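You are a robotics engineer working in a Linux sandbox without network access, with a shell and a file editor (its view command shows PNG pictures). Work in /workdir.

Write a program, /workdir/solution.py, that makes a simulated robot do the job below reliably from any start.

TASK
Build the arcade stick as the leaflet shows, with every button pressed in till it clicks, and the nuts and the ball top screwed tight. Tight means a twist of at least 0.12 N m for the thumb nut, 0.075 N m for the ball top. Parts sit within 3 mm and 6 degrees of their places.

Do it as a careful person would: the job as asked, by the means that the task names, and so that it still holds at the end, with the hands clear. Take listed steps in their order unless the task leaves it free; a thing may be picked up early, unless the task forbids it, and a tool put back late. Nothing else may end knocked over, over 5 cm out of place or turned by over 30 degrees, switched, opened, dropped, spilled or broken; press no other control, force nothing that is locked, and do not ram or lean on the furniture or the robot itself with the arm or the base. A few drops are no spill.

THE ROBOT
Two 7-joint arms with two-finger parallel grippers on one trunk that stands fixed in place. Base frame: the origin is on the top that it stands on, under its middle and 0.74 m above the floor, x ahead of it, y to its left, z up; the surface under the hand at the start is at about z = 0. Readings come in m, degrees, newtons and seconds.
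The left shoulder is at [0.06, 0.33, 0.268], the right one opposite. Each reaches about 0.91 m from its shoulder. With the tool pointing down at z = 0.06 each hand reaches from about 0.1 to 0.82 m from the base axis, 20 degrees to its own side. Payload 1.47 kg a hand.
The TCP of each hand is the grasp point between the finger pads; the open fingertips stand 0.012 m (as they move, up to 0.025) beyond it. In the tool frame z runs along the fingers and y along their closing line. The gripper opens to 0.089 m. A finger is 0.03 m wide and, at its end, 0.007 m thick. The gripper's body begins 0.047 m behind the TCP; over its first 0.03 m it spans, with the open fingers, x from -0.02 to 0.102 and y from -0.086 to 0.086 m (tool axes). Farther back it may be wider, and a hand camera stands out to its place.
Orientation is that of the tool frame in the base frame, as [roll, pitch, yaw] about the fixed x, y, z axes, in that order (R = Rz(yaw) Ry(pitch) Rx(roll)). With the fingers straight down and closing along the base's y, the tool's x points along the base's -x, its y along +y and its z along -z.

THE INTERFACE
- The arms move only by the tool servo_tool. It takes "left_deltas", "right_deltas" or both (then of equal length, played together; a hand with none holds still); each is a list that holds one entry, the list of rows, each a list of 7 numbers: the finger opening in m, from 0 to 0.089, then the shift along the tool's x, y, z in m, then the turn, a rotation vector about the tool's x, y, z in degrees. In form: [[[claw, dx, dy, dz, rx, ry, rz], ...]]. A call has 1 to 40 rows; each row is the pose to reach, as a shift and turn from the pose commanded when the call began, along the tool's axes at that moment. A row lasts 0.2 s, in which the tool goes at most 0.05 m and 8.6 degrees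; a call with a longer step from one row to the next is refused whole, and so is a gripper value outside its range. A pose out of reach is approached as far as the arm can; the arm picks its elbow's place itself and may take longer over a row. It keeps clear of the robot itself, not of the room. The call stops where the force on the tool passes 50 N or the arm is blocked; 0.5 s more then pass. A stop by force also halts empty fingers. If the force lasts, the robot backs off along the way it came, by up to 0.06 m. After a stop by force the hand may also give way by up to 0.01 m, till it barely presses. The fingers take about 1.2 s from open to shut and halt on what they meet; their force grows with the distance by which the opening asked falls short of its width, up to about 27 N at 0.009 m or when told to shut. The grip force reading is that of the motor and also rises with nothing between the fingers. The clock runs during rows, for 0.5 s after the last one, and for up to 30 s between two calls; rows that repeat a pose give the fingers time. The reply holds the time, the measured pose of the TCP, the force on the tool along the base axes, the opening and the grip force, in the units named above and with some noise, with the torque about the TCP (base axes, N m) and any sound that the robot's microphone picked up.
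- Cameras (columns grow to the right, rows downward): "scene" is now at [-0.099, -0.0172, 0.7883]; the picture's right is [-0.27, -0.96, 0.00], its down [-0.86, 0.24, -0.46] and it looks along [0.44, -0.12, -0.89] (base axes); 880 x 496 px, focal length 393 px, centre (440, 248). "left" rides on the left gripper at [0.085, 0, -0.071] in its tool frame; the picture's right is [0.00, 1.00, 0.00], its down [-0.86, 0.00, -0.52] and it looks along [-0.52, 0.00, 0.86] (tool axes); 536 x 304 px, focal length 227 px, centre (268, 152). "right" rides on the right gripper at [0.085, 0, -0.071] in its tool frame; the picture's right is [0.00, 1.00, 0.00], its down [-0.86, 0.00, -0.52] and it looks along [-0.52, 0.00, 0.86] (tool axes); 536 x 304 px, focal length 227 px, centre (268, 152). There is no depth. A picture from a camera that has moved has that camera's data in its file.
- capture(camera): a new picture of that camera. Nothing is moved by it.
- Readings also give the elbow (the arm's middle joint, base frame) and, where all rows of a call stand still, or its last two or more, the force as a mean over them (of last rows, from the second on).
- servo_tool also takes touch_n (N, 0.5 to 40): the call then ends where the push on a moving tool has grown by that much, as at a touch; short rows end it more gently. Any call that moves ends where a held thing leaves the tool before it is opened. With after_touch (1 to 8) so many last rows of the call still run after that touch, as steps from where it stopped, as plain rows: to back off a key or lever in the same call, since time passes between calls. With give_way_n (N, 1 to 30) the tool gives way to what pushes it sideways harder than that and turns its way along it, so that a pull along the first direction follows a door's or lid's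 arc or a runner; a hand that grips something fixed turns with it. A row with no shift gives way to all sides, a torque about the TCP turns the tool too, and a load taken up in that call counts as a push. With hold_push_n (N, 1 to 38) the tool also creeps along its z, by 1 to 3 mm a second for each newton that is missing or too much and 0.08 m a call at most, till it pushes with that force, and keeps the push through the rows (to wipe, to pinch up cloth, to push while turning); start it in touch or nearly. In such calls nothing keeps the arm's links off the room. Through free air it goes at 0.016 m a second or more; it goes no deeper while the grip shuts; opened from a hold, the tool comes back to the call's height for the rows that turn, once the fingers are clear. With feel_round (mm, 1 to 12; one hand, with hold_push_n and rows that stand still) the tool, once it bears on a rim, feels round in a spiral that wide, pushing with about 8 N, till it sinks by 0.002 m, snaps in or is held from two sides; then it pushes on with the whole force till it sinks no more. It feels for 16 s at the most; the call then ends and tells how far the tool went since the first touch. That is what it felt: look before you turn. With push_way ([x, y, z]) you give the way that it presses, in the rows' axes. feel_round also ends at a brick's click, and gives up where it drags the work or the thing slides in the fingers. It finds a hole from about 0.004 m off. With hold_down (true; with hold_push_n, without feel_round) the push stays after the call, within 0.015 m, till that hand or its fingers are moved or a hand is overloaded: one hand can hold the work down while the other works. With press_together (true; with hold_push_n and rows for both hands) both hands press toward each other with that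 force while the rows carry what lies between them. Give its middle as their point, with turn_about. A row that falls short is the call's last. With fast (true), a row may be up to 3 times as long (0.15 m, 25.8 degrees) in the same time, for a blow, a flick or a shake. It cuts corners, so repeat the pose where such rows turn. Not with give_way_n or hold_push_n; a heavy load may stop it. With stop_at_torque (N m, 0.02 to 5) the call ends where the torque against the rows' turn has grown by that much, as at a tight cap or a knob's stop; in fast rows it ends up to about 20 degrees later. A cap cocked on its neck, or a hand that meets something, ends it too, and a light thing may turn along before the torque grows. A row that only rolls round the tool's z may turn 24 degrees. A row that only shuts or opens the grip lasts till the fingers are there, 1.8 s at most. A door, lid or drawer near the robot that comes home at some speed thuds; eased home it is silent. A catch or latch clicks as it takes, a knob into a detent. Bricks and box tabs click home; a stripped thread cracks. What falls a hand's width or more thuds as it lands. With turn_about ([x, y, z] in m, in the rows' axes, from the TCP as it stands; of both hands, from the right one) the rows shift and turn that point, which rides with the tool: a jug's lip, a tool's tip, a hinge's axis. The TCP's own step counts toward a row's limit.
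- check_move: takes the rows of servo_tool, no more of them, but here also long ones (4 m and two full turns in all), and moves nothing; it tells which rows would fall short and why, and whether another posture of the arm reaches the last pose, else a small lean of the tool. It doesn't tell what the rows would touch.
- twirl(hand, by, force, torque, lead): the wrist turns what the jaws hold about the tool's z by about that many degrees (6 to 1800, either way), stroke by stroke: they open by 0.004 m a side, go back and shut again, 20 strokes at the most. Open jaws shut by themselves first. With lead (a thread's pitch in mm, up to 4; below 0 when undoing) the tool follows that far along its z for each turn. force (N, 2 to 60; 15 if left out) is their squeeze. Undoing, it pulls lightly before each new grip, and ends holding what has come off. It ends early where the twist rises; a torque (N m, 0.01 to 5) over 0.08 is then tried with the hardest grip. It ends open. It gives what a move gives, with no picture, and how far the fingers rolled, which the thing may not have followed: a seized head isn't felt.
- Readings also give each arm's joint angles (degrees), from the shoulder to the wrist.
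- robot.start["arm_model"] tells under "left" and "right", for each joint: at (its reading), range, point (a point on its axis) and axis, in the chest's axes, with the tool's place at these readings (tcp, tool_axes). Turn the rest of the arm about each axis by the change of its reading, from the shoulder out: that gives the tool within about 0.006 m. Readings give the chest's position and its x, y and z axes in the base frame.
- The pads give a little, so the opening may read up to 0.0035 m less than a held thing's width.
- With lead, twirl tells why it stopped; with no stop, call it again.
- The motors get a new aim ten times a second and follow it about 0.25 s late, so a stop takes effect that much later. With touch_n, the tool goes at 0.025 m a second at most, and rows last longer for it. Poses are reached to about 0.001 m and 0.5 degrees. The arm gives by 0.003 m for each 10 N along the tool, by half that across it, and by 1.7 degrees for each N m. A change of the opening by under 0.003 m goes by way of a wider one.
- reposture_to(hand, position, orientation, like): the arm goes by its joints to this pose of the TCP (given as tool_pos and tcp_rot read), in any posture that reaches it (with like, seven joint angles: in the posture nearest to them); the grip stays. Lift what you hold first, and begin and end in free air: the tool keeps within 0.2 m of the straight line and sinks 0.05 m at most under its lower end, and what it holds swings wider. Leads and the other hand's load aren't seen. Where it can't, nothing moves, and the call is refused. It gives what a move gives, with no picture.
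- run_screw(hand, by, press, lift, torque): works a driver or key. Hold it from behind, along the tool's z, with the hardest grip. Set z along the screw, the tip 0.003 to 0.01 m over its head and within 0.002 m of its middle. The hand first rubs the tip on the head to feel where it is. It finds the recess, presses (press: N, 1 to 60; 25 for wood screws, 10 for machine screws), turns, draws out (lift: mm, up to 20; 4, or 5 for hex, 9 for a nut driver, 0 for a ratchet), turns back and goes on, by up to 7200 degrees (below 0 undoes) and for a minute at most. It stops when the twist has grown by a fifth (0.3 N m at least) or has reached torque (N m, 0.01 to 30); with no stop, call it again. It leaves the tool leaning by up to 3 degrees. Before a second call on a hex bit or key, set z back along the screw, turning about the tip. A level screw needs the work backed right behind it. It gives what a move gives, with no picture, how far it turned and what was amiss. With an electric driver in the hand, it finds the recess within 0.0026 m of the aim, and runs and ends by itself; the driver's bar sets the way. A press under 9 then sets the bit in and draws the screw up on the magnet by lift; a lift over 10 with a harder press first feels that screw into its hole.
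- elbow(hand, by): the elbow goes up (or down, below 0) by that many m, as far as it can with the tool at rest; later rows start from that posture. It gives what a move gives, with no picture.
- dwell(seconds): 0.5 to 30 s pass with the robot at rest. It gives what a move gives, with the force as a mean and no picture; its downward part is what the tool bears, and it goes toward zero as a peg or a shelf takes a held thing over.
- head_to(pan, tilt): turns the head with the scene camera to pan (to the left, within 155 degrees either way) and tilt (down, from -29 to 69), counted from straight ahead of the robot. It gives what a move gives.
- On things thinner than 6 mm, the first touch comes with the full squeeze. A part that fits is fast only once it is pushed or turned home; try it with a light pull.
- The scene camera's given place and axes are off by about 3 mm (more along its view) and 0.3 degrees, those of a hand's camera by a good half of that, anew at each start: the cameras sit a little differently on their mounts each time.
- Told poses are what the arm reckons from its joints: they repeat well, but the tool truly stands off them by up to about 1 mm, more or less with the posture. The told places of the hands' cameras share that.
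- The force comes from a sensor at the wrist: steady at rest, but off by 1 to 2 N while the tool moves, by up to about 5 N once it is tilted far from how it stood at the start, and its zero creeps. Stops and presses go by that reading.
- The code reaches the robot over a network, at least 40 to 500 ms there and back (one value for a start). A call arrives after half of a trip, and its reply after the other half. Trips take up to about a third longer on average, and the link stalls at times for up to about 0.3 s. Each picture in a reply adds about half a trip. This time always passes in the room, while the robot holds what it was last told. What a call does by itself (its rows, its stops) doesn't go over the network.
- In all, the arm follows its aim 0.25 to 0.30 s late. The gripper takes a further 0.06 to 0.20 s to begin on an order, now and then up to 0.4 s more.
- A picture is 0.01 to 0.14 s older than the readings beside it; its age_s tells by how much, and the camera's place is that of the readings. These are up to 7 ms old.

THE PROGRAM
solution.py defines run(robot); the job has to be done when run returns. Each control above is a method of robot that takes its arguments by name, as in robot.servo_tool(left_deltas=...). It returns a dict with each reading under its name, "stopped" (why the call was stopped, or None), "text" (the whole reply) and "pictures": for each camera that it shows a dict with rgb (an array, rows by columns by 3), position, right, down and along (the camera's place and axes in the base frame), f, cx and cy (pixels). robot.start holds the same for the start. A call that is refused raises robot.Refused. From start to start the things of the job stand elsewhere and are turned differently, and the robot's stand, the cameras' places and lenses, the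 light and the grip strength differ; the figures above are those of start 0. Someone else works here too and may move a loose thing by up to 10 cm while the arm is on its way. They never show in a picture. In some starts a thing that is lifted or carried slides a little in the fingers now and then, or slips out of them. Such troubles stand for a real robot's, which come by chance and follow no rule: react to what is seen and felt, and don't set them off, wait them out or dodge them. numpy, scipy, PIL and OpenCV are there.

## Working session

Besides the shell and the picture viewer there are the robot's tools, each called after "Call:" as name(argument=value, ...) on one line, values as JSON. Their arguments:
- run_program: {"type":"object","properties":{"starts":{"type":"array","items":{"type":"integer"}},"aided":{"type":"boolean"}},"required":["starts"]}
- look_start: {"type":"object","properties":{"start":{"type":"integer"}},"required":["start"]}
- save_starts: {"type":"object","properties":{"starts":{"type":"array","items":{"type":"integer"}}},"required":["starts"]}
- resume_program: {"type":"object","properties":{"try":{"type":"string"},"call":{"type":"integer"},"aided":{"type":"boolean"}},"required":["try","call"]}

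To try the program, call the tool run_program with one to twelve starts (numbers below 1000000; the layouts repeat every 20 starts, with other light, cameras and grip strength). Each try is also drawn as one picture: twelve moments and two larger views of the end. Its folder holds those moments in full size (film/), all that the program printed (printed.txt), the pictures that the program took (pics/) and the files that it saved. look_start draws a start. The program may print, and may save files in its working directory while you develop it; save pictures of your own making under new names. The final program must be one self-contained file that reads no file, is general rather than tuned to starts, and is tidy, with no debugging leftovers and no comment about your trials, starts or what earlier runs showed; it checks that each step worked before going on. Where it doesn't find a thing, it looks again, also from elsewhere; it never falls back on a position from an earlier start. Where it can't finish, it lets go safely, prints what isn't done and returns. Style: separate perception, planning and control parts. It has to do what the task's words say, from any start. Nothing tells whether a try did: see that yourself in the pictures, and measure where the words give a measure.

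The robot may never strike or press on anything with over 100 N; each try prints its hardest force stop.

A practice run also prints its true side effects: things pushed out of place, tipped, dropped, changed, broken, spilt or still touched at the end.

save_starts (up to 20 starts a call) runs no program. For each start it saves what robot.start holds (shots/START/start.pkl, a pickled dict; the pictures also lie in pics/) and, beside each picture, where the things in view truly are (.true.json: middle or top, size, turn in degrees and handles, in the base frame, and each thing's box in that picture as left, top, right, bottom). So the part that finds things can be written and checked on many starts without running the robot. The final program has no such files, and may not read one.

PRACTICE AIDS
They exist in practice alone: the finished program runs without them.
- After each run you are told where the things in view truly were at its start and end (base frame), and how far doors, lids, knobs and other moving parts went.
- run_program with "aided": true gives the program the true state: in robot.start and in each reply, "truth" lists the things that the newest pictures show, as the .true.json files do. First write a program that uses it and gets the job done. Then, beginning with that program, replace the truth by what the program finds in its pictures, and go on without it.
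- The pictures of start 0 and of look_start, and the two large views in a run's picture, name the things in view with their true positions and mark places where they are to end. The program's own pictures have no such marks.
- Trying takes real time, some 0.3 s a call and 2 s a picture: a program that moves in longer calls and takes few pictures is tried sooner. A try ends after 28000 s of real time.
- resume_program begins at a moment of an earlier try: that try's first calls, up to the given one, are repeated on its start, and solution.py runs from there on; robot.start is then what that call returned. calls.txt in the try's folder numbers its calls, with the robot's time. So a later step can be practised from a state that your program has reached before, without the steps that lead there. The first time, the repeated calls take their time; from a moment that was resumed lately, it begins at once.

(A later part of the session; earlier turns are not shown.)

```bash
cd /workdir; wc -l src/*; cat src/finders.py
```

```text
      0 src/__pycache__
    129 src/control.py
    267 src/finders.py
     97 src/geometry.py
    265 src/grasps.py
    226 src/job.py
     84 src/kin.py
    161 src/parts.py
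    204 src/planning.py
    151 src/robot_model.py
    342 src/scene.py
    456 src/skills.py
    278 src/vision.py
   2660 total
from vision import *
# ============================================================================
# Perception: finding the room and the parts
# ============================================================================

CELL = 0.0025
TABLE_X = np.arange(-0.07, 0.74, CELL)
TABLE_Y = np.arange(-1.05, 0.50, CELL)


def table_grid(z):
    return np.dstack([*np.meshgrid(TABLE_X, TABLE_Y, indexing='ij'), np.full((len(TABLE_X), len(TABLE_Y)), z)])


def from_above(pictures, z, value):
    """The mean of `value(picture, pixels, points)` over the pictures that see each cell of the level z, and their count."""
    points = table_grid(z)
    total, count = np.zeros((2, *points.shape[:2]), np.float32)
    for picture in pictures:
        pixels = picture.project(points)
        seen = picture.at(picture.clear, pixels)
        total[seen] += value(picture, pixels[seen], points[seen])
        count += seen
    return total / np.maximum(count, 1), count


def colour_from_above(pictures, z, colours):
    return from_above(pictures, z, lambda picture, pixels, _: picture.at(picture.coloured(colours), pixels))[0]


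def lines_from_above(pictures, direction):
    """How much each cell of the table looks like an edge that runs along `direction`."""
    def agreement(picture, pixels, points):
        tx, ty = unit(picture.project(points + MM * np.array(direction)) - pixels).T
        return np.sum(picture.at(picture.edges, pixels) * np.c_[ty * ty - tx * tx, -2 * tx * ty], 1)
    return from_above(pictures, 0.0, agreement)


def find_wall(pictures, left_of_it):
    """The y of the line where the table meets the wall on the right, or None."""
    agreement, count = lines_from_above(pictures, (1, 0, 0))
    length = (count > 0).sum(0) * CELL
    score = agreement.sum(0) * CELL / np.maximum(length, 0.3) * (TABLE_Y < left_of_it)
    if score.max() < 0.4:
        return None
    nearest = TABLE_Y[score > max(0.4, 0.75 * score.max())].max()
    around = (TABLE_Y > nearest - 0.015) & (TABLE_Y < nearest + CELL) & (score > 0.3)
    return float(np.average(TABLE_Y[around], weights=score[around]))


def find_leaflets(pictures, beyond):
    """The long edges across the back of the table at x > `beyond`, as (y from, y to, x)."""
    agreement, _ = lines_from_above(pictures, (0, 1, 0))
    edge = cv2.blur(cv2.dilate(agreement, np.ones((3, 1))), (9, 1)) > 0.45
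    edge = cv2.morphologyEx((edge & (TABLE_X > beyond)[:, None]).astype(np.uint8), cv2.MORPH_CLOSE, np.ones((1, 5)))
    edge = cv2.morphologyEx(edge, cv2.MORPH_OPEN, np.ones((1, int(0.17 / CELL) | 1)))
    leaflets = []
    for left, top, width, *_ in sorted(cv2.connectedComponentsWithStats(edge)[2][1:].tolist(), key=lambda box: box[1]):
        low, high, foot = TABLE_Y[left] - 0.008, TABLE_Y[left + width - 1] + 0.008, TABLE_X[top] + CELL
        if not any(a < (low + high) / 2 < b for a, b, _ in leaflets):
            leaflets.append((low, high, foot))
    return leaflets


def stencil(size, inside):
    """A filter that averages over the cells within `size` of its middle where `inside(points)` holds."""
    ticks = np.arange(-int(size / CELL), int(size / CELL) + 1) * CELL
    weights = inside(np.dstack(np.meshgrid(ticks, ticks, indexing='ij'))).astype(np.float32)
    return weights / weights.sum()


def peaks(score, least, apart, most):
    """Table positions of the strongest local maxima."""
    score, found, cells = score.copy(), [], int(apart / CELL)
    while len(found) < most and score.max() > least:
        i, j = np.unravel_index(score.argmax(), score.shape)
        found.append(np.array([TABLE_X[i], TABLE_Y[j], 0.0]))
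        cv2.circle(score, (int(j), int(i)), cells, 0, -1)
    return found


def find_case(pictures):
    """The open case, by its navy rim."""
    navy = colour_from_above(pictures, CASE.height, CASE.colours)
    guesses = []
    for yaw in range(-150, -29, 10):
        def band(low, high):
            edge = Solid(np.zeros(2), 0, 0, CASE.half, yaw)
            return stencil(0.17, lambda xy: (edge.plan_distance(xy) > low) & (edge.plan_distance(xy) < high))
        score = cv2.filter2D(navy, -1, band(-0.01, 0) - 0.5 * band(-1, -0.035) - 0.7 * band(0.015, 0.03))
        guesses += [(score.max(), upright(p, yaw)) for p in peaks(score, 0.25, 0.1, 1)]
    if not guesses:
        return None
    pose = search(pictures, CASE.shape, max(guesses, key=lambda guess: guess[0])[1], 0.012, 0.0015, np.arange(-7, 7.1, 1))
    fit = refine(pictures, CASE.shape, pose, SLIDE_AND_TURN)
    return fit if fit.quality > 0.35 else None


def colour_filter(kind):
    """A filter that answers to the patch of colour that a part makes from above; of the panel, that is the printed ring."""
    if kind is PANEL:
        return sum(weight * stencil(0.046, lambda xy: np.abs(norm(xy) - radius) < 0.003)
                   for radius, weight in ((0.021, -0.6), (0.031, 1), (0.041, -0.6)))
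    size = kind.radius or kind.half[1]
    surround = stencil(3 * size, lambda xy: (norm(xy) > 2 * size) & (norm(xy) < 3 * size))
    return stencil(3 * size, lambda xy: norm(xy) < size) - (0.3 if kind is LEVER else 0.7) * surround


def find_panel(pictures, z=STAND_HEIGHT[PANEL], least=0.35):
    """The panel, at the height z or on the table, by its printed ring and its holes."""
    teal = colour_from_above(pictures, z + PANEL.height, PANEL.colours)
    to_ring = Pose(np.r_[LEVER_AT * MM, 0])
    about_ring = PANEL.shape.placed(to_ring.inverse())
    fits = []
    for centre in peaks(cv2.filter2D(teal, -1, colour_filter(PANEL)), 0.12, 0.05, 3):
        near = sorted(pictures, key=lambda picture: norm(picture.eye - centre) - picture.sees(centre))[:2]
        pose = search(near, about_ring, upright(centre + z * UP), 0.004, 0.002, np.arange(0, 360, 3.0))
        pose = search(near, about_ring, pose, 0.003, 0.001, np.arange(-3, 3.1, 1))
        fits.append(refine(pictures, PANEL.shape, pose @ to_ring.inverse(), SLIDE_AND_TURN))
        if fits[-1].quality > 0.5:
            break
    if z < CASE.height:
        fits += [refine(pictures, PANEL.shape, fit.pose.raised(-z), SLIDE_AND_TURN, (8, 5, 2.5, 1.5)) for fit in fits]
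    return max((fit for fit in fits if fit.quality > least and fit.seen > 0.1), key=lambda fit: fit.quality, default=None)


LEAST_COLOUR = {LEVER: 0.05, BOARD: 0.17, NUT: 0.3, WHITE: 0.3, WASHER: 0.4}
SEARCH_SPAN = {LEVER: 0.044, SLEEVE: 0.017}
USUAL_QUALITY = {LEVER: 0.8, BOARD: 0.8, NUT: 0.85, SLEEVE: 0.8, WASHER: 0.8, BALL: 0.9}


def merit(kind, fit):
    """A fit's quality in relation to what a true part of this kind reaches."""
    return fit.quality / USUAL_QUALITY.get(kind, 0.68)


def match_part(picture, kind, pose, span):
    """The best fit of an upright part of this kind near `pose`, at any turn."""
    step = 1.3 * picture.pixel_size(pose.p)
    if kind.symmetry:
        pose = search([picture], kind.shape, pose, span, max(1.7 * step, 0.002), np.arange(0, kind.symmetry, 7.5), count=60)
        pose = search([picture], kind.shape, pose, 0.004, step, (-5, -2.5, 0, 2.5, 5))
        return refine([picture], kind.shape, pose, SLIDE_AND_TURN)
    return refine([picture], kind.shape, search([picture], kind.shape, pose, span, step), SLIDE)


def find_parts(picture, kinds, likely):
    """The upright parts (kind, fit) that the picture shows, the surest first; `likely(points)` weighs the places."""
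    found = []
    for kind in kinds:
        foot = STAND_HEIGHT.get(kind, 0.0)
        level = foot + 0.7 * kind.height
        size = kind.radius or kind.half[1]
        colour = colour_from_above([picture], level, kind.colours)
        colour[colour > 0] *= likely(table_grid(level)[colour > 0])
        least = LEAST_COLOUR.get(kind, 0.45)
        for centre in peaks(cv2.filter2D(colour, -1, colour_filter(kind)), 0.6 * least, 1.6 * size, kind.count + 5):
            fit = match_part(picture, kind, upright(centre + foot * UP), SEARCH_SPAN.get(kind, 0.6 * size + 0.003))
            if merit(kind, fit) > 0.68 and fit.seen > 0.6 and colour_share(picture, kind.shape, fit.pose, kind.colours) > least:
                found.append((kind, fit))
    distinct = []
    for kind, fit in sorted(found, key=lambda entry: -merit(*entry)):
        if not any(overlap(kind, fit.pose, other, known.pose) for other, known in distinct):
            distinct.append((kind, fit))
    return distinct


def sight_held(picture, kind, expected):
    """Fits a part that is held at about `expected` and may have slid down or swung in the fingers."""
    flat = SLIDE_AND_TURN if kind.symmetry else SLIDE
    starts = [search([picture], kind.shape, expected.raised(-slid * MM), 0.004, 0.0006) for slid in (0, 4, 8)]
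    fit = refine([picture], kind.shape, starts[0], flat, count=300)
    slid = max((refine([picture], kind.shape, start, flat + (2,), count=300) for start in starts), key=lambda fit: fit.quality)
    log('      held0', (fit.pose.p - expected.p) / MM, round(fit.quality, 2), 'slid', (slid.pose.p - expected.p) / MM, round(slid.quality, 2))  # DEV
    if norm(fit.pose.p - expected.p) > 0.002 or fit.quality < 0.8 * slid.quality:
        fit = slid
    swung = refine([picture], kind.shape, fit.pose, flat + (2, 3, 4), count=300)
    return swung if kind is not BALL and swung.pose.tilt > 5 and swung.quality > fit.quality else fit


def overlap(kind, pose, other, other_pose):
    """Whether two parts could not both stand where they are said to."""
    return norm(pose.p[:2] - other_pose.p[:2]) < sum(k.radius or k.half[1] for k in (kind, other)) - 0.006


# ============================================================================
# Perception: parts that have fallen and may lie any way
# ============================================================================

PATCH_MIDDLE = {PANEL: (*LEVER_AT, 3), LEVER: (0, 0, 20), BOARD: (0, 0, 1), BALL: (0, 0, 14.85)}
STANCE_TILTS = {PANEL: (0, 9, 18), SLEEVE: (0, 45, 90), WASHER: (0, 20, 45), BALL: (0,)}


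def patch_of(kind):
    """The middle of the part's patch of colour, in the part's frame."""
    return np.array(PATCH_MIDDLE.get(kind, (0, 0, kind.height / 2 / MM))) * MM


def least_colour(kind):
    return 0.01 if kind is PANEL else 0.6 * LEAST_COLOUR.get(kind, 0.45)


def stances(kind, tilt):
    """Orientations with this tilt, spaced finely enough to start a fit from."""
    step, spin = (6, 45) if kind is PANEL else (15, 90)
    if tilt % 180 == 0:
        return [rot_z(heading) @ rot_y(tilt) for heading in range(0, kind.symmetry or 1, step)]
    return [rot_z(heading) @ rot_y(tilt) @ rot_z(turn) for heading in range(0, 360, step) for turn in range(0, kind.symmetry or 1, spin)]


def patch_middle(pictures, kind, near, stiffness):
    """The point where the pictures show the middle of a patch in the colours of this kind; `stiffness` holds it at `near`."""
    radius = min(np.hypot(kind.reach, kind.height / 2), 0.04) + 0.005
    for grown in (1.7, 1.3, 1, 1):
        across, eyes = [np.diag(stiffness)], [near]
        for picture in pictures:
            rays = unit(picture.rays(np.argwhere(picture.coloured(kind.colours))[:, ::-1]))
            rays = rays[norm(np.cross(rays, near - picture.eye)) < grown * radius]
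            if len(rays):
                ray = unit(rays.mean(0))
                across.append(np.eye(3) - np.outer(ray, ray))
                eyes.append(picture.eye)
        near = np.linalg.solve(np.sum(across, 0), np.einsum('kij,kj->i', across, eyes))
    return near


def fit_fallen(pictures, kind, near, floor):
    """The best fit, in any stance, of a part whose patch of colour lies at about `near`, on the `floor` or on something higher."""
    to_middle = Pose(patch_of(kind))
    shape, soft = ALL_ROUND[kind].placed(to_middle.inverse()), [picture.softened() for picture in pictures]
    span = {PANEL: 0.003, LEVER: 0.026, WHITE: 0.026, SLEEVE: 0.018, WASHER: 0.018}.get(kind, 0.01)
    on_floor, aloft = (patch_middle(pictures, kind, near, (0.01, 0.01, hold)) for hold in (100, 0.02))

    def start(R):
        resting = Pose((*on_floor[:2], floor - (np.vstack(shape.pieces) @ R[2]).min()), R)
        shifts = [disc_of_shifts(span, 0.002)]
        shifts += [disc_of_shifts(0.004, 0.002) + place - resting.p for place in aloft + np.outer((-0.004, 0, 0.004), UP) if place[2] > resting.p[2]]
        return best_shift(soft, shape, resting, np.vstack(shifts), 60)

    def worth(fit):
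        rest = fit.pose(np.vstack(shape.pieces))[:, 2].min() - floor
        return fit.quality * min(fit.seen + 0.3, 1) * np.interp(rest, (-0.005, -0.002, 0.002, 0.004), (0.5, 1, 1, 0.88))

    starts = [pose for tilt in STANCE_TILTS.get(kind, (0, 45, 87, 135, 180))
              for _, pose in sorted(map(start, stances(kind, tilt)), key=lambda entry: -entry[0])[:5]]
    for picture in pictures * (len(pictures) > 1):
        pose = fit_fallen([picture], kind, near, floor).pose @ to_middle
        along_the_ray = np.outer(np.arange(-0.006, 0.036, 0.0015), unit(picture.eye - pose.p))
        starts.append(best_shift(soft, shape, pose, along_the_ray, 60)[1])
    fits = [refine(pictures, shape, pose, ANY_WAY, (3, 2, 1.5, 1.5)) for pose in starts]
    fit = max(fits, key=worth)
    if kind is BALL:
        fit.pose.R = ball_stance(pictures, fit.pose.p)
    return Fit(fit.pose @ to_middle.inverse(), worth(fit), fit.seen)


def ball_stance(pictures, centre):
    """The ball's axes, from the dark spot that its threaded hole makes; upright if no picture shows that."""
    axes = rot_z(np.arange(0, 360, 4))[:, None] @ rot_y(np.arange(40, 181, 4))
    axes = axes.reshape(-1, 3, 3)
    spots = centre + np.vstack([(0, 0, -0.01485), drum(5.5, -14.85)[::8]]) @ np.swapaxes(axes, 1, 2)
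    darkness = np.zeros(len(axes))
    for picture in pictures:
        red = picture.at(picture.rgb[..., 0], picture.project(spots))
        facing = np.sum(unit(spots[:, 0] - picture.eye) * axes[..., 2], 1) > 0.3
        darkness += facing * picture.sees(spots).all(1) * np.maximum(1 - red[:, 0] / red[:, 1:].min(1), 0)
    return axes[darkness.argmax()] if darkness.max() > 0.2 else np.eye(3)wc: src/__pycache__: Is a directory
```

View /workdir/runs/048_start147/pics/000_scene.png

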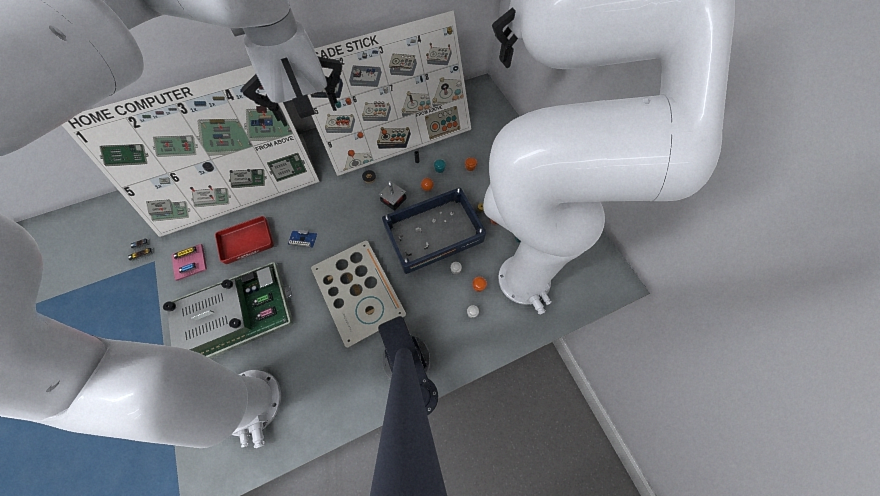

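```bash
cd /workdir; cat src/vision.py; sed -n 1,161p src/parts.py
```

```text
from parts import *
# ============================================================================
# Perception: pictures and shape matching
# ============================================================================

def finger_pieces(width):
    """Convex pieces (tool frame) that cover the fingers and their links."""
    half, tip = width / 2 / MM, fingertip(width) / MM
    pieces = [block((-16.5, 16.5), (half, half + 7.5), (tip + 0.5, tip - 12)),
              block((-16.5, 16.5), (half, half + 13), (tip - 10, tip - 40)),
              block((-15, 15), (half, half + 19), (tip - 33, tip - 46)),
              np.vstack([block((-12, 12), (half, half + 22), (tip - 43,)), block((-14, 14), (8, 52 + 0.6 * half), (-62,))])]
    return pieces + [piece * (1, -1, 1) for piece in pieces]


class Picture:
    """A picture with its camera's geometry, a mask of what the robot hides, and colour and edge maps."""

    HUES = {'orange': (10, 29, 0.55), 'brass': (35, 56, 0.42), 'teal': (170, 198, 0.42), 'blue': (210, 234, 0.36),
            'pale teal': (165, 205, 0.1), 'navy': (205, 245, 0.22), 'red': (-15, 9, 0.4)}
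    EDGE_NOISE = 0.022

    def __init__(self, shot, correction, robot_spheres, fingers=()):
        self.told = Pose(shot['position'], np.column_stack([shot['right'], shot['down'], shot['along']]))
        self.lens = (float(shot['f']), shot['cx'] - 0.5, shot['cy'] - 0.5)
        self.correct(correction)
        rgb = np.asarray(shot['rgb'], np.float32)
        self.size = np.array(rgb.shape[1::-1])
        self.clear = self._clear_of(robot_spheres, fingers)

        grey = self.clear & (np.ptp(rgb, axis=2) < 0.25 * rgb.max(2)) & (rgb.max(2) > 35) & (rgb.max(2) < 240)
        neutral = np.median(rgb[grey], 0) if grey.sum() > 500 else np.full(3, 110, np.float32)
        self.rgb = cv2.GaussianBlur(rgb * (110 / neutral), (0, 0), 0.7)
        gx, gy = (cv2.Sobel(np.log(self.rgb + 14), cv2.CV_32F, *order) / 8 for order in ((1, 0), (0, 1)))
        self.gradient = np.stack([gx, gy], 2) * self.clear[..., None, None]
        xx, xy, yy = (gx * gx).mean(2), (gx * gy).mean(2), (gy * gy).mean(2)
        self.edges = np.dstack([xx - yy, 2 * xy]) / (xx + yy + self.EDGE_NOISE ** 2)[..., None]
        self.edges[~self.clear] = 0
        self.colours = self._colour_masks()

    def correct(self, correction):
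        """Sets the camera's geometry: the told one, shifted (mm), turned (degrees) and zoomed (percent)."""
        self.correction = np.array(correction, float)
        camera = self.told @ Pose(self.correction[:3] * MM, rot_vec(self.correction[3:6]))
        f, cx, cy = self.lens
        self.eye, self.f = camera.p, f * (1 + self.correction[6] / 100)
        self.matrix = np.array([[self.f, 0, cx], [0, self.f, cy], [0, 0, 1]]) @ camera.R.T

    def without(self, pieces):
        """The same picture with the convex `pieces` masked out as well."""
        hidden = np.zeros(self.clear.shape, np.uint8)
        for piece in pieces:
            if ((piece - self.eye) @ self.matrix[2]).min() > 0.01:
                cv2.fillConvexPoly(hidden, cv2.convexHull(self.project(piece).round().astype(np.int32)), 1)
        masked = copy.copy(self)
        masked.clear = self.clear & (cv2.dilate(hidden, np.ones((5, 5), np.uint8)) == 0)
        return masked

    def softened(self):
        """The same picture with its edges spread, so that a rough guess already meets them."""
        soft = copy.copy(self)
        soft.edges = cv2.GaussianBlur(self.edges, (0, 0), 1.3)
        return soft

    def _clear_of(self, spheres, fingers):
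        rays = unit(self.rays(np.dstack(np.meshgrid(*(np.arange(2, n, 4) for n in self.size)))))
        centres = spheres[:, :3] - self.eye
        ahead = rays.astype(np.float32) @ centres.T.astype(np.float32)
        hit = (ahead > np.sqrt(np.maximum(norm(centres) ** 2 - spheres[:, 3] ** 2, 0))).any(-1)
        hidden = cv2.resize(hit.astype(np.uint8), tuple(self.size), interpolation=cv2.INTER_NEAREST)
        for piece in fingers:
            cv2.fillConvexPoly(hidden, cv2.convexHull(self.project(piece).round().astype(np.int32)), 1)
        hidden[[0, -1]] = hidden[:, [0, -1]] = 1
        return cv2.dilate(hidden, np.ones((3, 3), np.uint8)) == 0

    def _colour_masks(self):
        hue, saturation, value = cv2.split(cv2.cvtColor(self.rgb, cv2.COLOR_RGB2HSV))
        masks = {name: ((hue - low) % 360 < high - low) & (saturation > least) & (value > 22)
                 for name, (low, high, least) in self.HUES.items()}
        plain = np.clip(np.where(self.clear & (saturation < 0.25), value, 110)[::4, ::4], 40, 255).astype(np.uint8)
        relative, nearby = (value / cv2.resize(cv2.medianBlur(plain, span).astype(np.float32), tuple(self.size)) for span in (25, 13))
        masks['white'] = ((relative > 1.27) | (nearby > 1.2)) & (saturation < 0.2)
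        masks['dark'] = (relative < 0.6) & (saturation < 0.3)
        masks['dim'] = (relative < 0.84) & (saturation < 0.3)
        return {name: mask & self.clear for name, mask in masks.items()}

    def coloured(self, colours):
        return np.any([self.colours[name] for name in colours], 0) & self.clear

    def project(self, points):
        h = (points - self.eye) @ self.matrix.T
        return h[..., :2] / np.maximum(h[..., 2:], 0.01)

    def rays(self, pixels):
        pixels = np.asarray(pixels, float)
        return np.concatenate([pixels, np.ones_like(pixels[..., :1])], -1) @ np.linalg.inv(self.matrix).T

    def pixel_size(self, point):
        return float(max((point - self.eye) @ self.matrix[2], 0.01) / self.f)

    def at(self, image, pixels):
        """Values of `image` at the nearest pixels; beyond the border, those of the border."""
        u, v = np.moveaxis(np.clip(pixels + 0.5, 0, self.size - 1).astype(int), -1, 0)
        return image[v, u]

    def sees(self, points):
        return self.at(self.clear, self.project(points))


@dataclass
class Outline:
    """Points on a shape's visible edges (part frame), with their normals in the picture and their pieces' contrast."""
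    points: np.ndarray
    normals: np.ndarray
    contrast: np.ndarray

    def agreement(self, picture, pixels):
        """How well the picture's edges at `pixels` run along the outline, from -1 to 1."""
        nx, ny = self.normals.T
        aligned = np.sum(picture.at(picture.edges, pixels) * np.c_[nx * nx - ny * ny, 2 * nx * ny], -1)
        if not self.contrast.any():
            return aligned
        gx, gy = np.einsum('...nak,nk->a...n', picture.at(picture.gradient, pixels), self.contrast)
        outward, along = gx * nx + gy * ny, gx * ny - gy * nx
        signed = (outward * np.abs(outward) - along ** 2) / (gx * gx + gy * gy + picture.EDGE_NOISE ** 2)
        return np.where(self.contrast.any(1), signed, aligned)


class Hull:
    """A convex piece's silhouette in a picture."""

    def __init__(self, picture, piece, pose):
        pixels = picture.project(pose(piece))
        order = cv2.convexHull(pixels.astype(np.float32), returnPoints=False)[:, 0]
        self.corners, self.pixels = piece[order], pixels[order]
        run = np.roll(self.pixels, -1, 0) - self.pixels
        self.outward = unit(run[:, ::-1] * (1, -1))
        self.lengths = np.r_[0, np.cumsum(norm(run))]

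    def samples(self, spacing):
        along = np.arange(min(spacing, self.lengths[-1]) / 2, self.lengths[-1], spacing)
        side = np.searchsorted(self.lengths, along, 'right') - 1
        share = ((along - self.lengths[side]) / np.diff(self.lengths)[side])[:, None]
        return self.corners[side] * (1 - share) + np.roll(self.corners, -1, 0)[side] * share, self.outward[side]

    def distance(self, pixels):
        return (pixels @ self.outward.T - np.sum(self.pixels * self.outward, 1)).max(1)


def outline(picture, shape, pose, count=130):
    """The edges of `shape` at `pose`; each piece hides those behind it."""
    pieces = shape.pieces[::1 if pose.inverse()(picture.eye)[2] > 0 else -1]
    hulls = [Hull(picture, piece, pose) for piece in (*pieces, *shape.sunk)]
    spacing = max(sum(hull.lengths[-1] for hull in hulls) / count, 1.2)
    points, normals, contrast = [], [], []
    for k, hull in enumerate(hulls):
        samples, outward = hull.samples(spacing)
        pixels = picture.project(pose(samples))
        free = np.ones(len(samples), bool)
        for cover in hulls[k + 1:len(pieces)]:
            free &= cover.distance(pixels) > 0.7
        if shape.sunk and k >= len(pieces) - 1:
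            free &= hulls[-1 if k < len(pieces) else len(pieces) - 1].distance(pixels) < 0
        points.append(samples[free])
        normals.append(outward[free])
        contrast.append(np.tile(shape.contrast[k] if k < len(shape.contrast) else ANY, (free.sum(), 1)))
    return Outline(np.vstack(points), np.vstack(normals), np.vstack(contrast))


def support(picture, edges, pose, shifts):
    """For each shift of the pose, the outline's summed agreement with the picture and the count of its visible points."""
    pixels = picture.project(pose(edges.points) + shifts[:, None])
    return edges.agreement(picture, pixels).sum(1), picture.at(picture.clear, pixels).sum(1)


def disc_of_shifts(span, step):
    ticks = np.arange(-int(span / step), int(span / step) + 1) * step
    return np.array([(x, y, 0) for x in ticks for y in ticks if np.hypot(x, y) <= span + step / 2])


def best_shift(pictures, shape, pose, shifts, count):
    """The score and the pose for that one of `shifts` which the pictures support best."""
    outlines = [outline(picture, shape, pose, count) for picture in pictures]
    agreement, seen = np.sum([support(p, edges, pose, shifts) for p, edges in zip(pictures, outlines)], 0)
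    score = agreement / np.maximum(seen, 0.6 * max(1, *(len(edges.points) for edges in outlines)))
    return score.max(), pose.shifted(shifts[score.argmax()])


def search(pictures, shape, pose, span, step, turns=(0,), count=90):
    """The pose within `span` of `pose`, and turned by one of `turns`, that the pictures support best."""
    shifts = disc_of_shifts(span, step)
    tries = [best_shift(pictures, shape, Pose(pose.p, rot_z(turn) @ pose.R), shifts, count) for turn in turns]
    return max(tries, key=lambda entry: entry[0])[1]


def nearest_edges(picture, edges, pixels, reach):
    """For each outline pixel, the signed distance to the strongest edge across it, and whether there is one."""
    steps = np.arange(-reach - 0.75, reach + 0.76, 0.25)
    grid = (pixels[:, None] + steps[:, None] * edges.normals[:, None]).astype(np.float32)
    profile = cv2.remap(picture.rgb, grid[..., 0], grid[..., 1], cv2.INTER_CUBIC, borderMode=cv2.BORDER_REPLICATE)
    rise = (profile[:, 4:] - profile[:, :-4]) / (profile.mean(1, keepdims=True) + 30)
    slope = np.where(edges.contrast.any(1)[:, None], np.einsum('nsk,nk->ns', rise, edges.contrast), norm(rise))
    peak = np.clip(slope.argmax(1), 1, slope.shape[1] - 2)
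    before, top, after = (slope[np.arange(len(peak)), peak + k] for k in (-1, 0, 1))
    offset = steps[2:-2][peak] + 0.25 * np.clip((before - after) / (2 * (before - 2 * top + after) - 1e-9), -1, 1)
    aligned = edges.agreement(picture, pixels + offset[:, None] * edges.normals) > 0.3
    return offset, aligned & (top >= np.maximum(before, after))


@dataclass
class Fit:
    """A fitted pose; `quality` is the share of the visible outline that lies on edges, `seen` the share that is visible."""
    pose: Pose
    quality: float
    seen: float


SLIDE = (0, 1)
SLIDE_AND_TURN = (0, 1, 5)
ANY_WAY = (0, 1, 2, 3, 4, 5)
CAMERA = (6, 7, 8, 9, 10, 11, 12)
CAMERA_STIFFNESS = (0.7, 0.7, 0.3, 70, 70, 70, 8)


def refine(pictures, shape, pose, freedoms, reaches=(2.5, 1.5, 1.5), count=200, trust=0.05):
    """Moves `pose` along its `freedoms` till the outline lies on the pictures' edges.

    The freedoms count x, y, z, the turns about them, and then the entries of the pictures' common correction.
    `trust` holds the pose at its first value where the edges say little.
    """
    stiffness = np.r_[np.full(6, trust), CAMERA_STIFFNESS][list(freedoms)]
    departure = np.r_[np.zeros(6), pictures[0].correction][list(freedoms)]

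    def moved(values):
        change = np.zeros(13)
        change[list(freedoms)] = values
        if max(freedoms) in CAMERA:
            for picture in pictures:
                picture.correct(correction + change[6:])
        return Pose(pose.p + change[:3] * MM, rot_vec(change[3:6]) @ pose.R)

    def across(trial):
        return np.concatenate([np.sum(p.project(trial(e.points)) * e.normals, 1) for p, e in zip(pictures, outlines)])

    for reach in (*reaches, None):
        correction = pictures[0].correction
        outlines = [outline(picture, shape, pose, count) for picture in pictures]
        measured = [(*nearest_edges(p, e, p.project(pose(e.points)), reach or 1.5), p.sees(pose(e.points)))
                    for p, e in zip(pictures, outlines) if len(e.points)]
        if not measured:
            return Fit(pose, 0.0, 0.0)
        offset, found, visible = map(np.concatenate, zip(*measured))
        found &= visible
        if reach is None or found.sum() < 8:
            break
        now = across(pose)
        slopes = np.column_stack([(across(moved(0.1 * axis)) - now) / 0.1 for axis in np.eye(len(freedoms))])[found]
        values = np.zeros(len(freedoms))
        for scale in (reach, reach / 2, reach / 4, reach / 4):
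            weighted = slopes.T / (1 + ((slopes @ values - offset[found]) / scale) ** 2)
            values = np.linalg.solve(weighted @ slopes + np.diag(stiffness), weighted @ offset[found] - stiffness * departure)
        pose, departure = moved(values), departure + values
    closeness = np.where(found, np.exp(-0.5 * (offset / 0.8) ** 2), 0)
    return Fit(pose, float(closeness.sum() / max(visible.sum(), 8)), float(visible.mean()))


def colour_share(picture, shape, pose, colours):
    """The share of the shape's visible silhouette that shows one of these colours."""
    pixels = picture.project(pose(np.vstack(shape.pieces)))
    low = np.clip(pixels.min(0).astype(int), 0, picture.size - 1)
    high = np.clip(pixels.max(0).astype(int) + 2, low + 1, picture.size)
    inside = np.zeros((high - low)[::-1], np.uint8)
    cv2.fillConvexPoly(inside, cv2.convexHull((np.clip(pixels - low, -5000, 5000)).round().astype(np.int32)), 1)
    window = np.s_[low[1]:high[1], low[0]:high[0]]
    inside = (inside > 0) & picture.clear[window]
    return float((picture.coloured(colours)[window] & inside).sum() / max(inside.sum(), 1))


from robot_model import *
# ============================================================================
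# The kit. A part's frame has its origin in the middle of its underside;
# for the case, the panel and the board, x runs to the leaflet's right and y to its back.
# ============================================================================

def drum(radius, low, high=None, at=(0, 0)):
    """Corners of an upright cylinder, or of a flat disc, given in mm."""
    a = np.linspace(0, 2 * np.pi, 48, endpoint=False)
    rim = np.c_[np.cos(a), np.sin(a)] * radius + at
    return np.vstack([np.c_[rim, np.full(len(a), z)] for z in {low, low if high is None else high}]) * MM


def block(xs, ys, zs):
    """Corners of a box, or of a flat rectangle, given in mm."""
    return np.array(list(itertools.product(xs, ys, zs)), float) * MM


def dome(radius, centre_z):
    heights = radius * np.sin(np.radians(np.arange(-84, 90, 7)))
    return np.vstack([drum(np.sqrt(radius ** 2 - h ** 2), centre_z + h) for h in heights if centre_z + h >= 0])


def slab(half_x, half_y, corner, low, high=None):
    """Corners of a box, or of a flat rectangle, with rounded upright edges, given in mm."""
    return np.vstack([drum(corner, low, high, (sx * (half_x - corner), sy * (half_y - corner)))[::4]
                      for sx in (1, -1) for sy in (1, -1)])


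ANY = np.zeros(3)
DARKER = np.full(3, 1 / 3)
BLUER = np.array([0.7, 0.0, -0.7])


@dataclass
class Shape:
    """Convex `pieces` from the bottom up, and `sunk` ones that show only through the last of them.

    `contrast` tells for the first pieces how they differ in colour from what surrounds them.
    """
    pieces: list
    contrast: tuple = ()
    sunk: tuple = ()

    def placed(self, pose):
        return Shape([pose(piece) for piece in self.pieces], self.contrast, tuple(pose(piece) for piece in self.sunk))


def button_shape(flange, contrast=()):
    body = np.vstack([drum(flange - 3.8, 0), drum(flange - 2.1, 2.7, 21)])
    return Shape([drum(flange - 0.2, 21.3, 22.9), body, drum(flange - 0.8, 24.1), drum(flange - 3.9, 27.3)], contrast)


def button_all_round(flange):
    rim = np.vstack([drum(flange - 0.2, 21.3, 22.9), drum(flange - 0.8, 24.1)])
    return Shape([drum(flange - 3.8, 0), np.vstack([drum(flange - 3.8, 0), drum(flange - 2.1, 2.7, 21)]), rim, drum(flange - 3.9, 24.1, 27.3)])


@dataclass(eq=False)
class Kind:
    """A kind of part: how many there are, its look and its size. A `symmetry` of 0 means that it is round."""
    name: str
    count: int
    shape: Shape
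    colours: tuple
    height: float
    radius: float = 0.0
    half: tuple = (0.0, 0.0)
    symmetry: float = 0.0

    @property
    def reach(self):
        return self.radius + float(norm(np.array(self.half)))


STUDS = np.array([(-98, 63), (98, 63), (98, -63), (-98, -63)])
LEVER_AT = np.array([-58, -6])
BOARD_AT = np.array([40, 30])
TEAL_HOLES = np.array([(2, 2), (40, 10), (78, 6)])
ORANGE_HOLES = np.array([(2, -36), (40, -28), (78, -32)])
WHITE_HOLES = np.array([(-8, 50), (25, 50), (58, 50)])

PANEL_PRINT = [slab(110, 75, 6, 3), block((-86, 86), (-68, -64), (3,)), drum(33, 3, at=LEVER_AT), drum(29.5, 3, at=LEVER_AT)]
PANEL_CONTRAST = (-DARKER, -BLUER, BLUER, -BLUER)
PANEL_HOLES = [drum(radius, 3, at=at) for radius, holes in
               ((11.2, [LEVER_AT]), (15.45, TEAL_HOLES), (15.45, ORANGE_HOLES), (12.4, WHITE_HOLES)) for at in holes]

CASE_WALLS = np.vstack([slab(106.5, 71.5, 6, 0), slab(109, 74, 6, 4, 44), slab(109.5, 74.5, 6, 48)])

CASE = Kind('case', 1, Shape([CASE_WALLS, slab(101.7, 66.7, 12, 48)], (BLUER, -BLUER, -BLUER), (slab(102.8, 67.8, 12, 8.2),)),
            ('navy',), 0.048, half=(0.11, 0.075), symmetry=360)
PANEL = Kind('panel', 1, Shape(PANEL_PRINT + PANEL_HOLES, PANEL_CONTRAST), ('pale teal',), 0.003, half=(0.11, 0.075), symmetry=360)
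LEVER = Kind('lever unit', 1, Shape([block((-24.9, 24.9), (-24.9, 24.9), (0, 16.5)), block((-25.6, 25.6), (-25.6, 25.6), (32, 33.7)),
                                     drum(4.25, 34, 73), drum(2.7, 73, 82.5)], (DARKER,)),
             ('dark', 'white', 'red'), 0.034, half=(0.026, 0.026), symmetry=90)
BOARD = Kind('encoder board', 1, Shape([block((-33, 33), (-19.9, 19.9), (0, 1.3)), block((-5.8, 5.8), (-5.8, 5.8), (2.9,)),
                                        drum(2.3, 1.3, at=(-26.1, 0)), drum(2.3, 1.3, at=(26.1, 0)),
                                        block((-12, 12), (10.7, 20), (10.5,)), block((-26, 26), (-20.1, -12.8), (1.6, 11.2))]),
             ('blue',), 0.011, half=(0.033, 0.02), symmetry=360)
NUT = Kind('thumb nut', 4, Shape([drum(9.9, 4.8, 16), drum(2.3, 16)], (ANY, DARKER)), ('brass',), 0.016, 0.01)
TEAL = Kind('teal button', 3, button_shape(16.3), ('teal',), 0.029, 0.0165)
ORANGE = Kind('orange button', 3, button_shape(16.3), ('orange',), 0.029, 0.0165)
WHITE = Kind('white button', 3, button_shape(13.6, (-DARKER,)), ('white',), 0.029, 0.0135)
SLEEVE = Kind('shaft sleeve', 1, Shape([drum(6.4, 0, 37.5)], (DARKER,)), ('dark',), 0.038, 0.007)
WASHER = Kind('dust washer', 1, Shape([drum(19, 0, 1.9), drum(7, 1.9)]), ('dim',), 0.003, 0.019)
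BALL = Kind('ball top', 1, Shape([dome(17.25, 14.85)]), ('orange',), 0.032, 0.0175)
BUTTONS = (TEAL, ORANGE, WHITE)
VIVID = (NUT, TEAL, ORANGE, BALL)
LOOK_ALIKES = {ORANGE, BALL}
LOOSE_KINDS = [LEVER, BOARD, NUT, TEAL, ORANGE, WHITE, SLEEVE, WASHER, BALL]
STAND_HEIGHT = {PANEL: 0.012, WASHER: 0.010}

SLEEVED_SHAFT = Shape([drum(6.4, 56, 79.5), drum(4.25, 81), drum(2.7, 81, 90.5)], (DARKER,))

ALL_ROUND = {kind: Shape(kind.shape.pieces) for kind in (PANEL, LEVER, BOARD, WASHER)} | {
    NUT: Shape([drum(2.3, 0), drum(6.7, 0, 4.8), *NUT.shape.pieces]), SLEEVE: Shape([drum(6.4, 0, 37.5)]),
    TEAL: button_all_round(16.3), ORANGE: button_all_round(16.3), WHITE: button_all_round(13.6), BALL: Shape(BALL.shape.pieces)}


def corners(kind, pose):
    return pose(np.vstack(ALL_ROUND[kind].pieces))


@dataclass
class Solid:
    """An upright prism on the table: a rectangle (`half`) grown by `radius`, up to height `top`."""
    centre: np.ndarray
    top: float
    radius: float = 0.0
    half: tuple = (0.0, 0.0)
    yaw: float = 0.0

    def plan_distance(self, points):
        local = np.abs((points[..., :2] - self.centre[:2]) @ rot_z(self.yaw)[:2, :2]) - self.half
        return norm(np.maximum(local, 0)) + np.minimum(local.max(-1), 0) - self.radius

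    def distance(self, points):
        side, above = self.plan_distance(points), points[..., 2] - self.top
        return np.hypot(np.maximum(side, 0), np.maximum(above, 0)) + np.minimum(np.maximum(side, above), 0)


@dataclass
class Room:
    """The fixed surroundings: the wall on the right, and the leaflets (y from, y to, x of the foot) that lean at the back."""
    wall_y: float
    leaflets: list

    LEAFLET_NORMAL = np.array([-0.81, 0.0, 0.587])
    LEAFLET_HEIGHT = 0.27
    LEAFLET_DEPTH = 0.19

    def distance(self, points):
        x, y, z = np.moveaxis(points, -1, 0)
        gap = np.minimum(y - self.wall_y, min(foot for *_, foot in self.leaflets) + self.LEAFLET_DEPTH - x)
        for low, high, foot in self.leaflets:
            front = np.maximum((points - (foot, 0, 0)) @ self.LEAFLET_NORMAL, z - self.LEAFLET_HEIGHT)
            beside = np.maximum(low - y, y - high)
            gap = np.minimum(gap, np.hypot(np.maximum(front, 0), np.maximum(beside, 0)) + np.minimum(np.maximum(front, beside), 0))
        return gap
```

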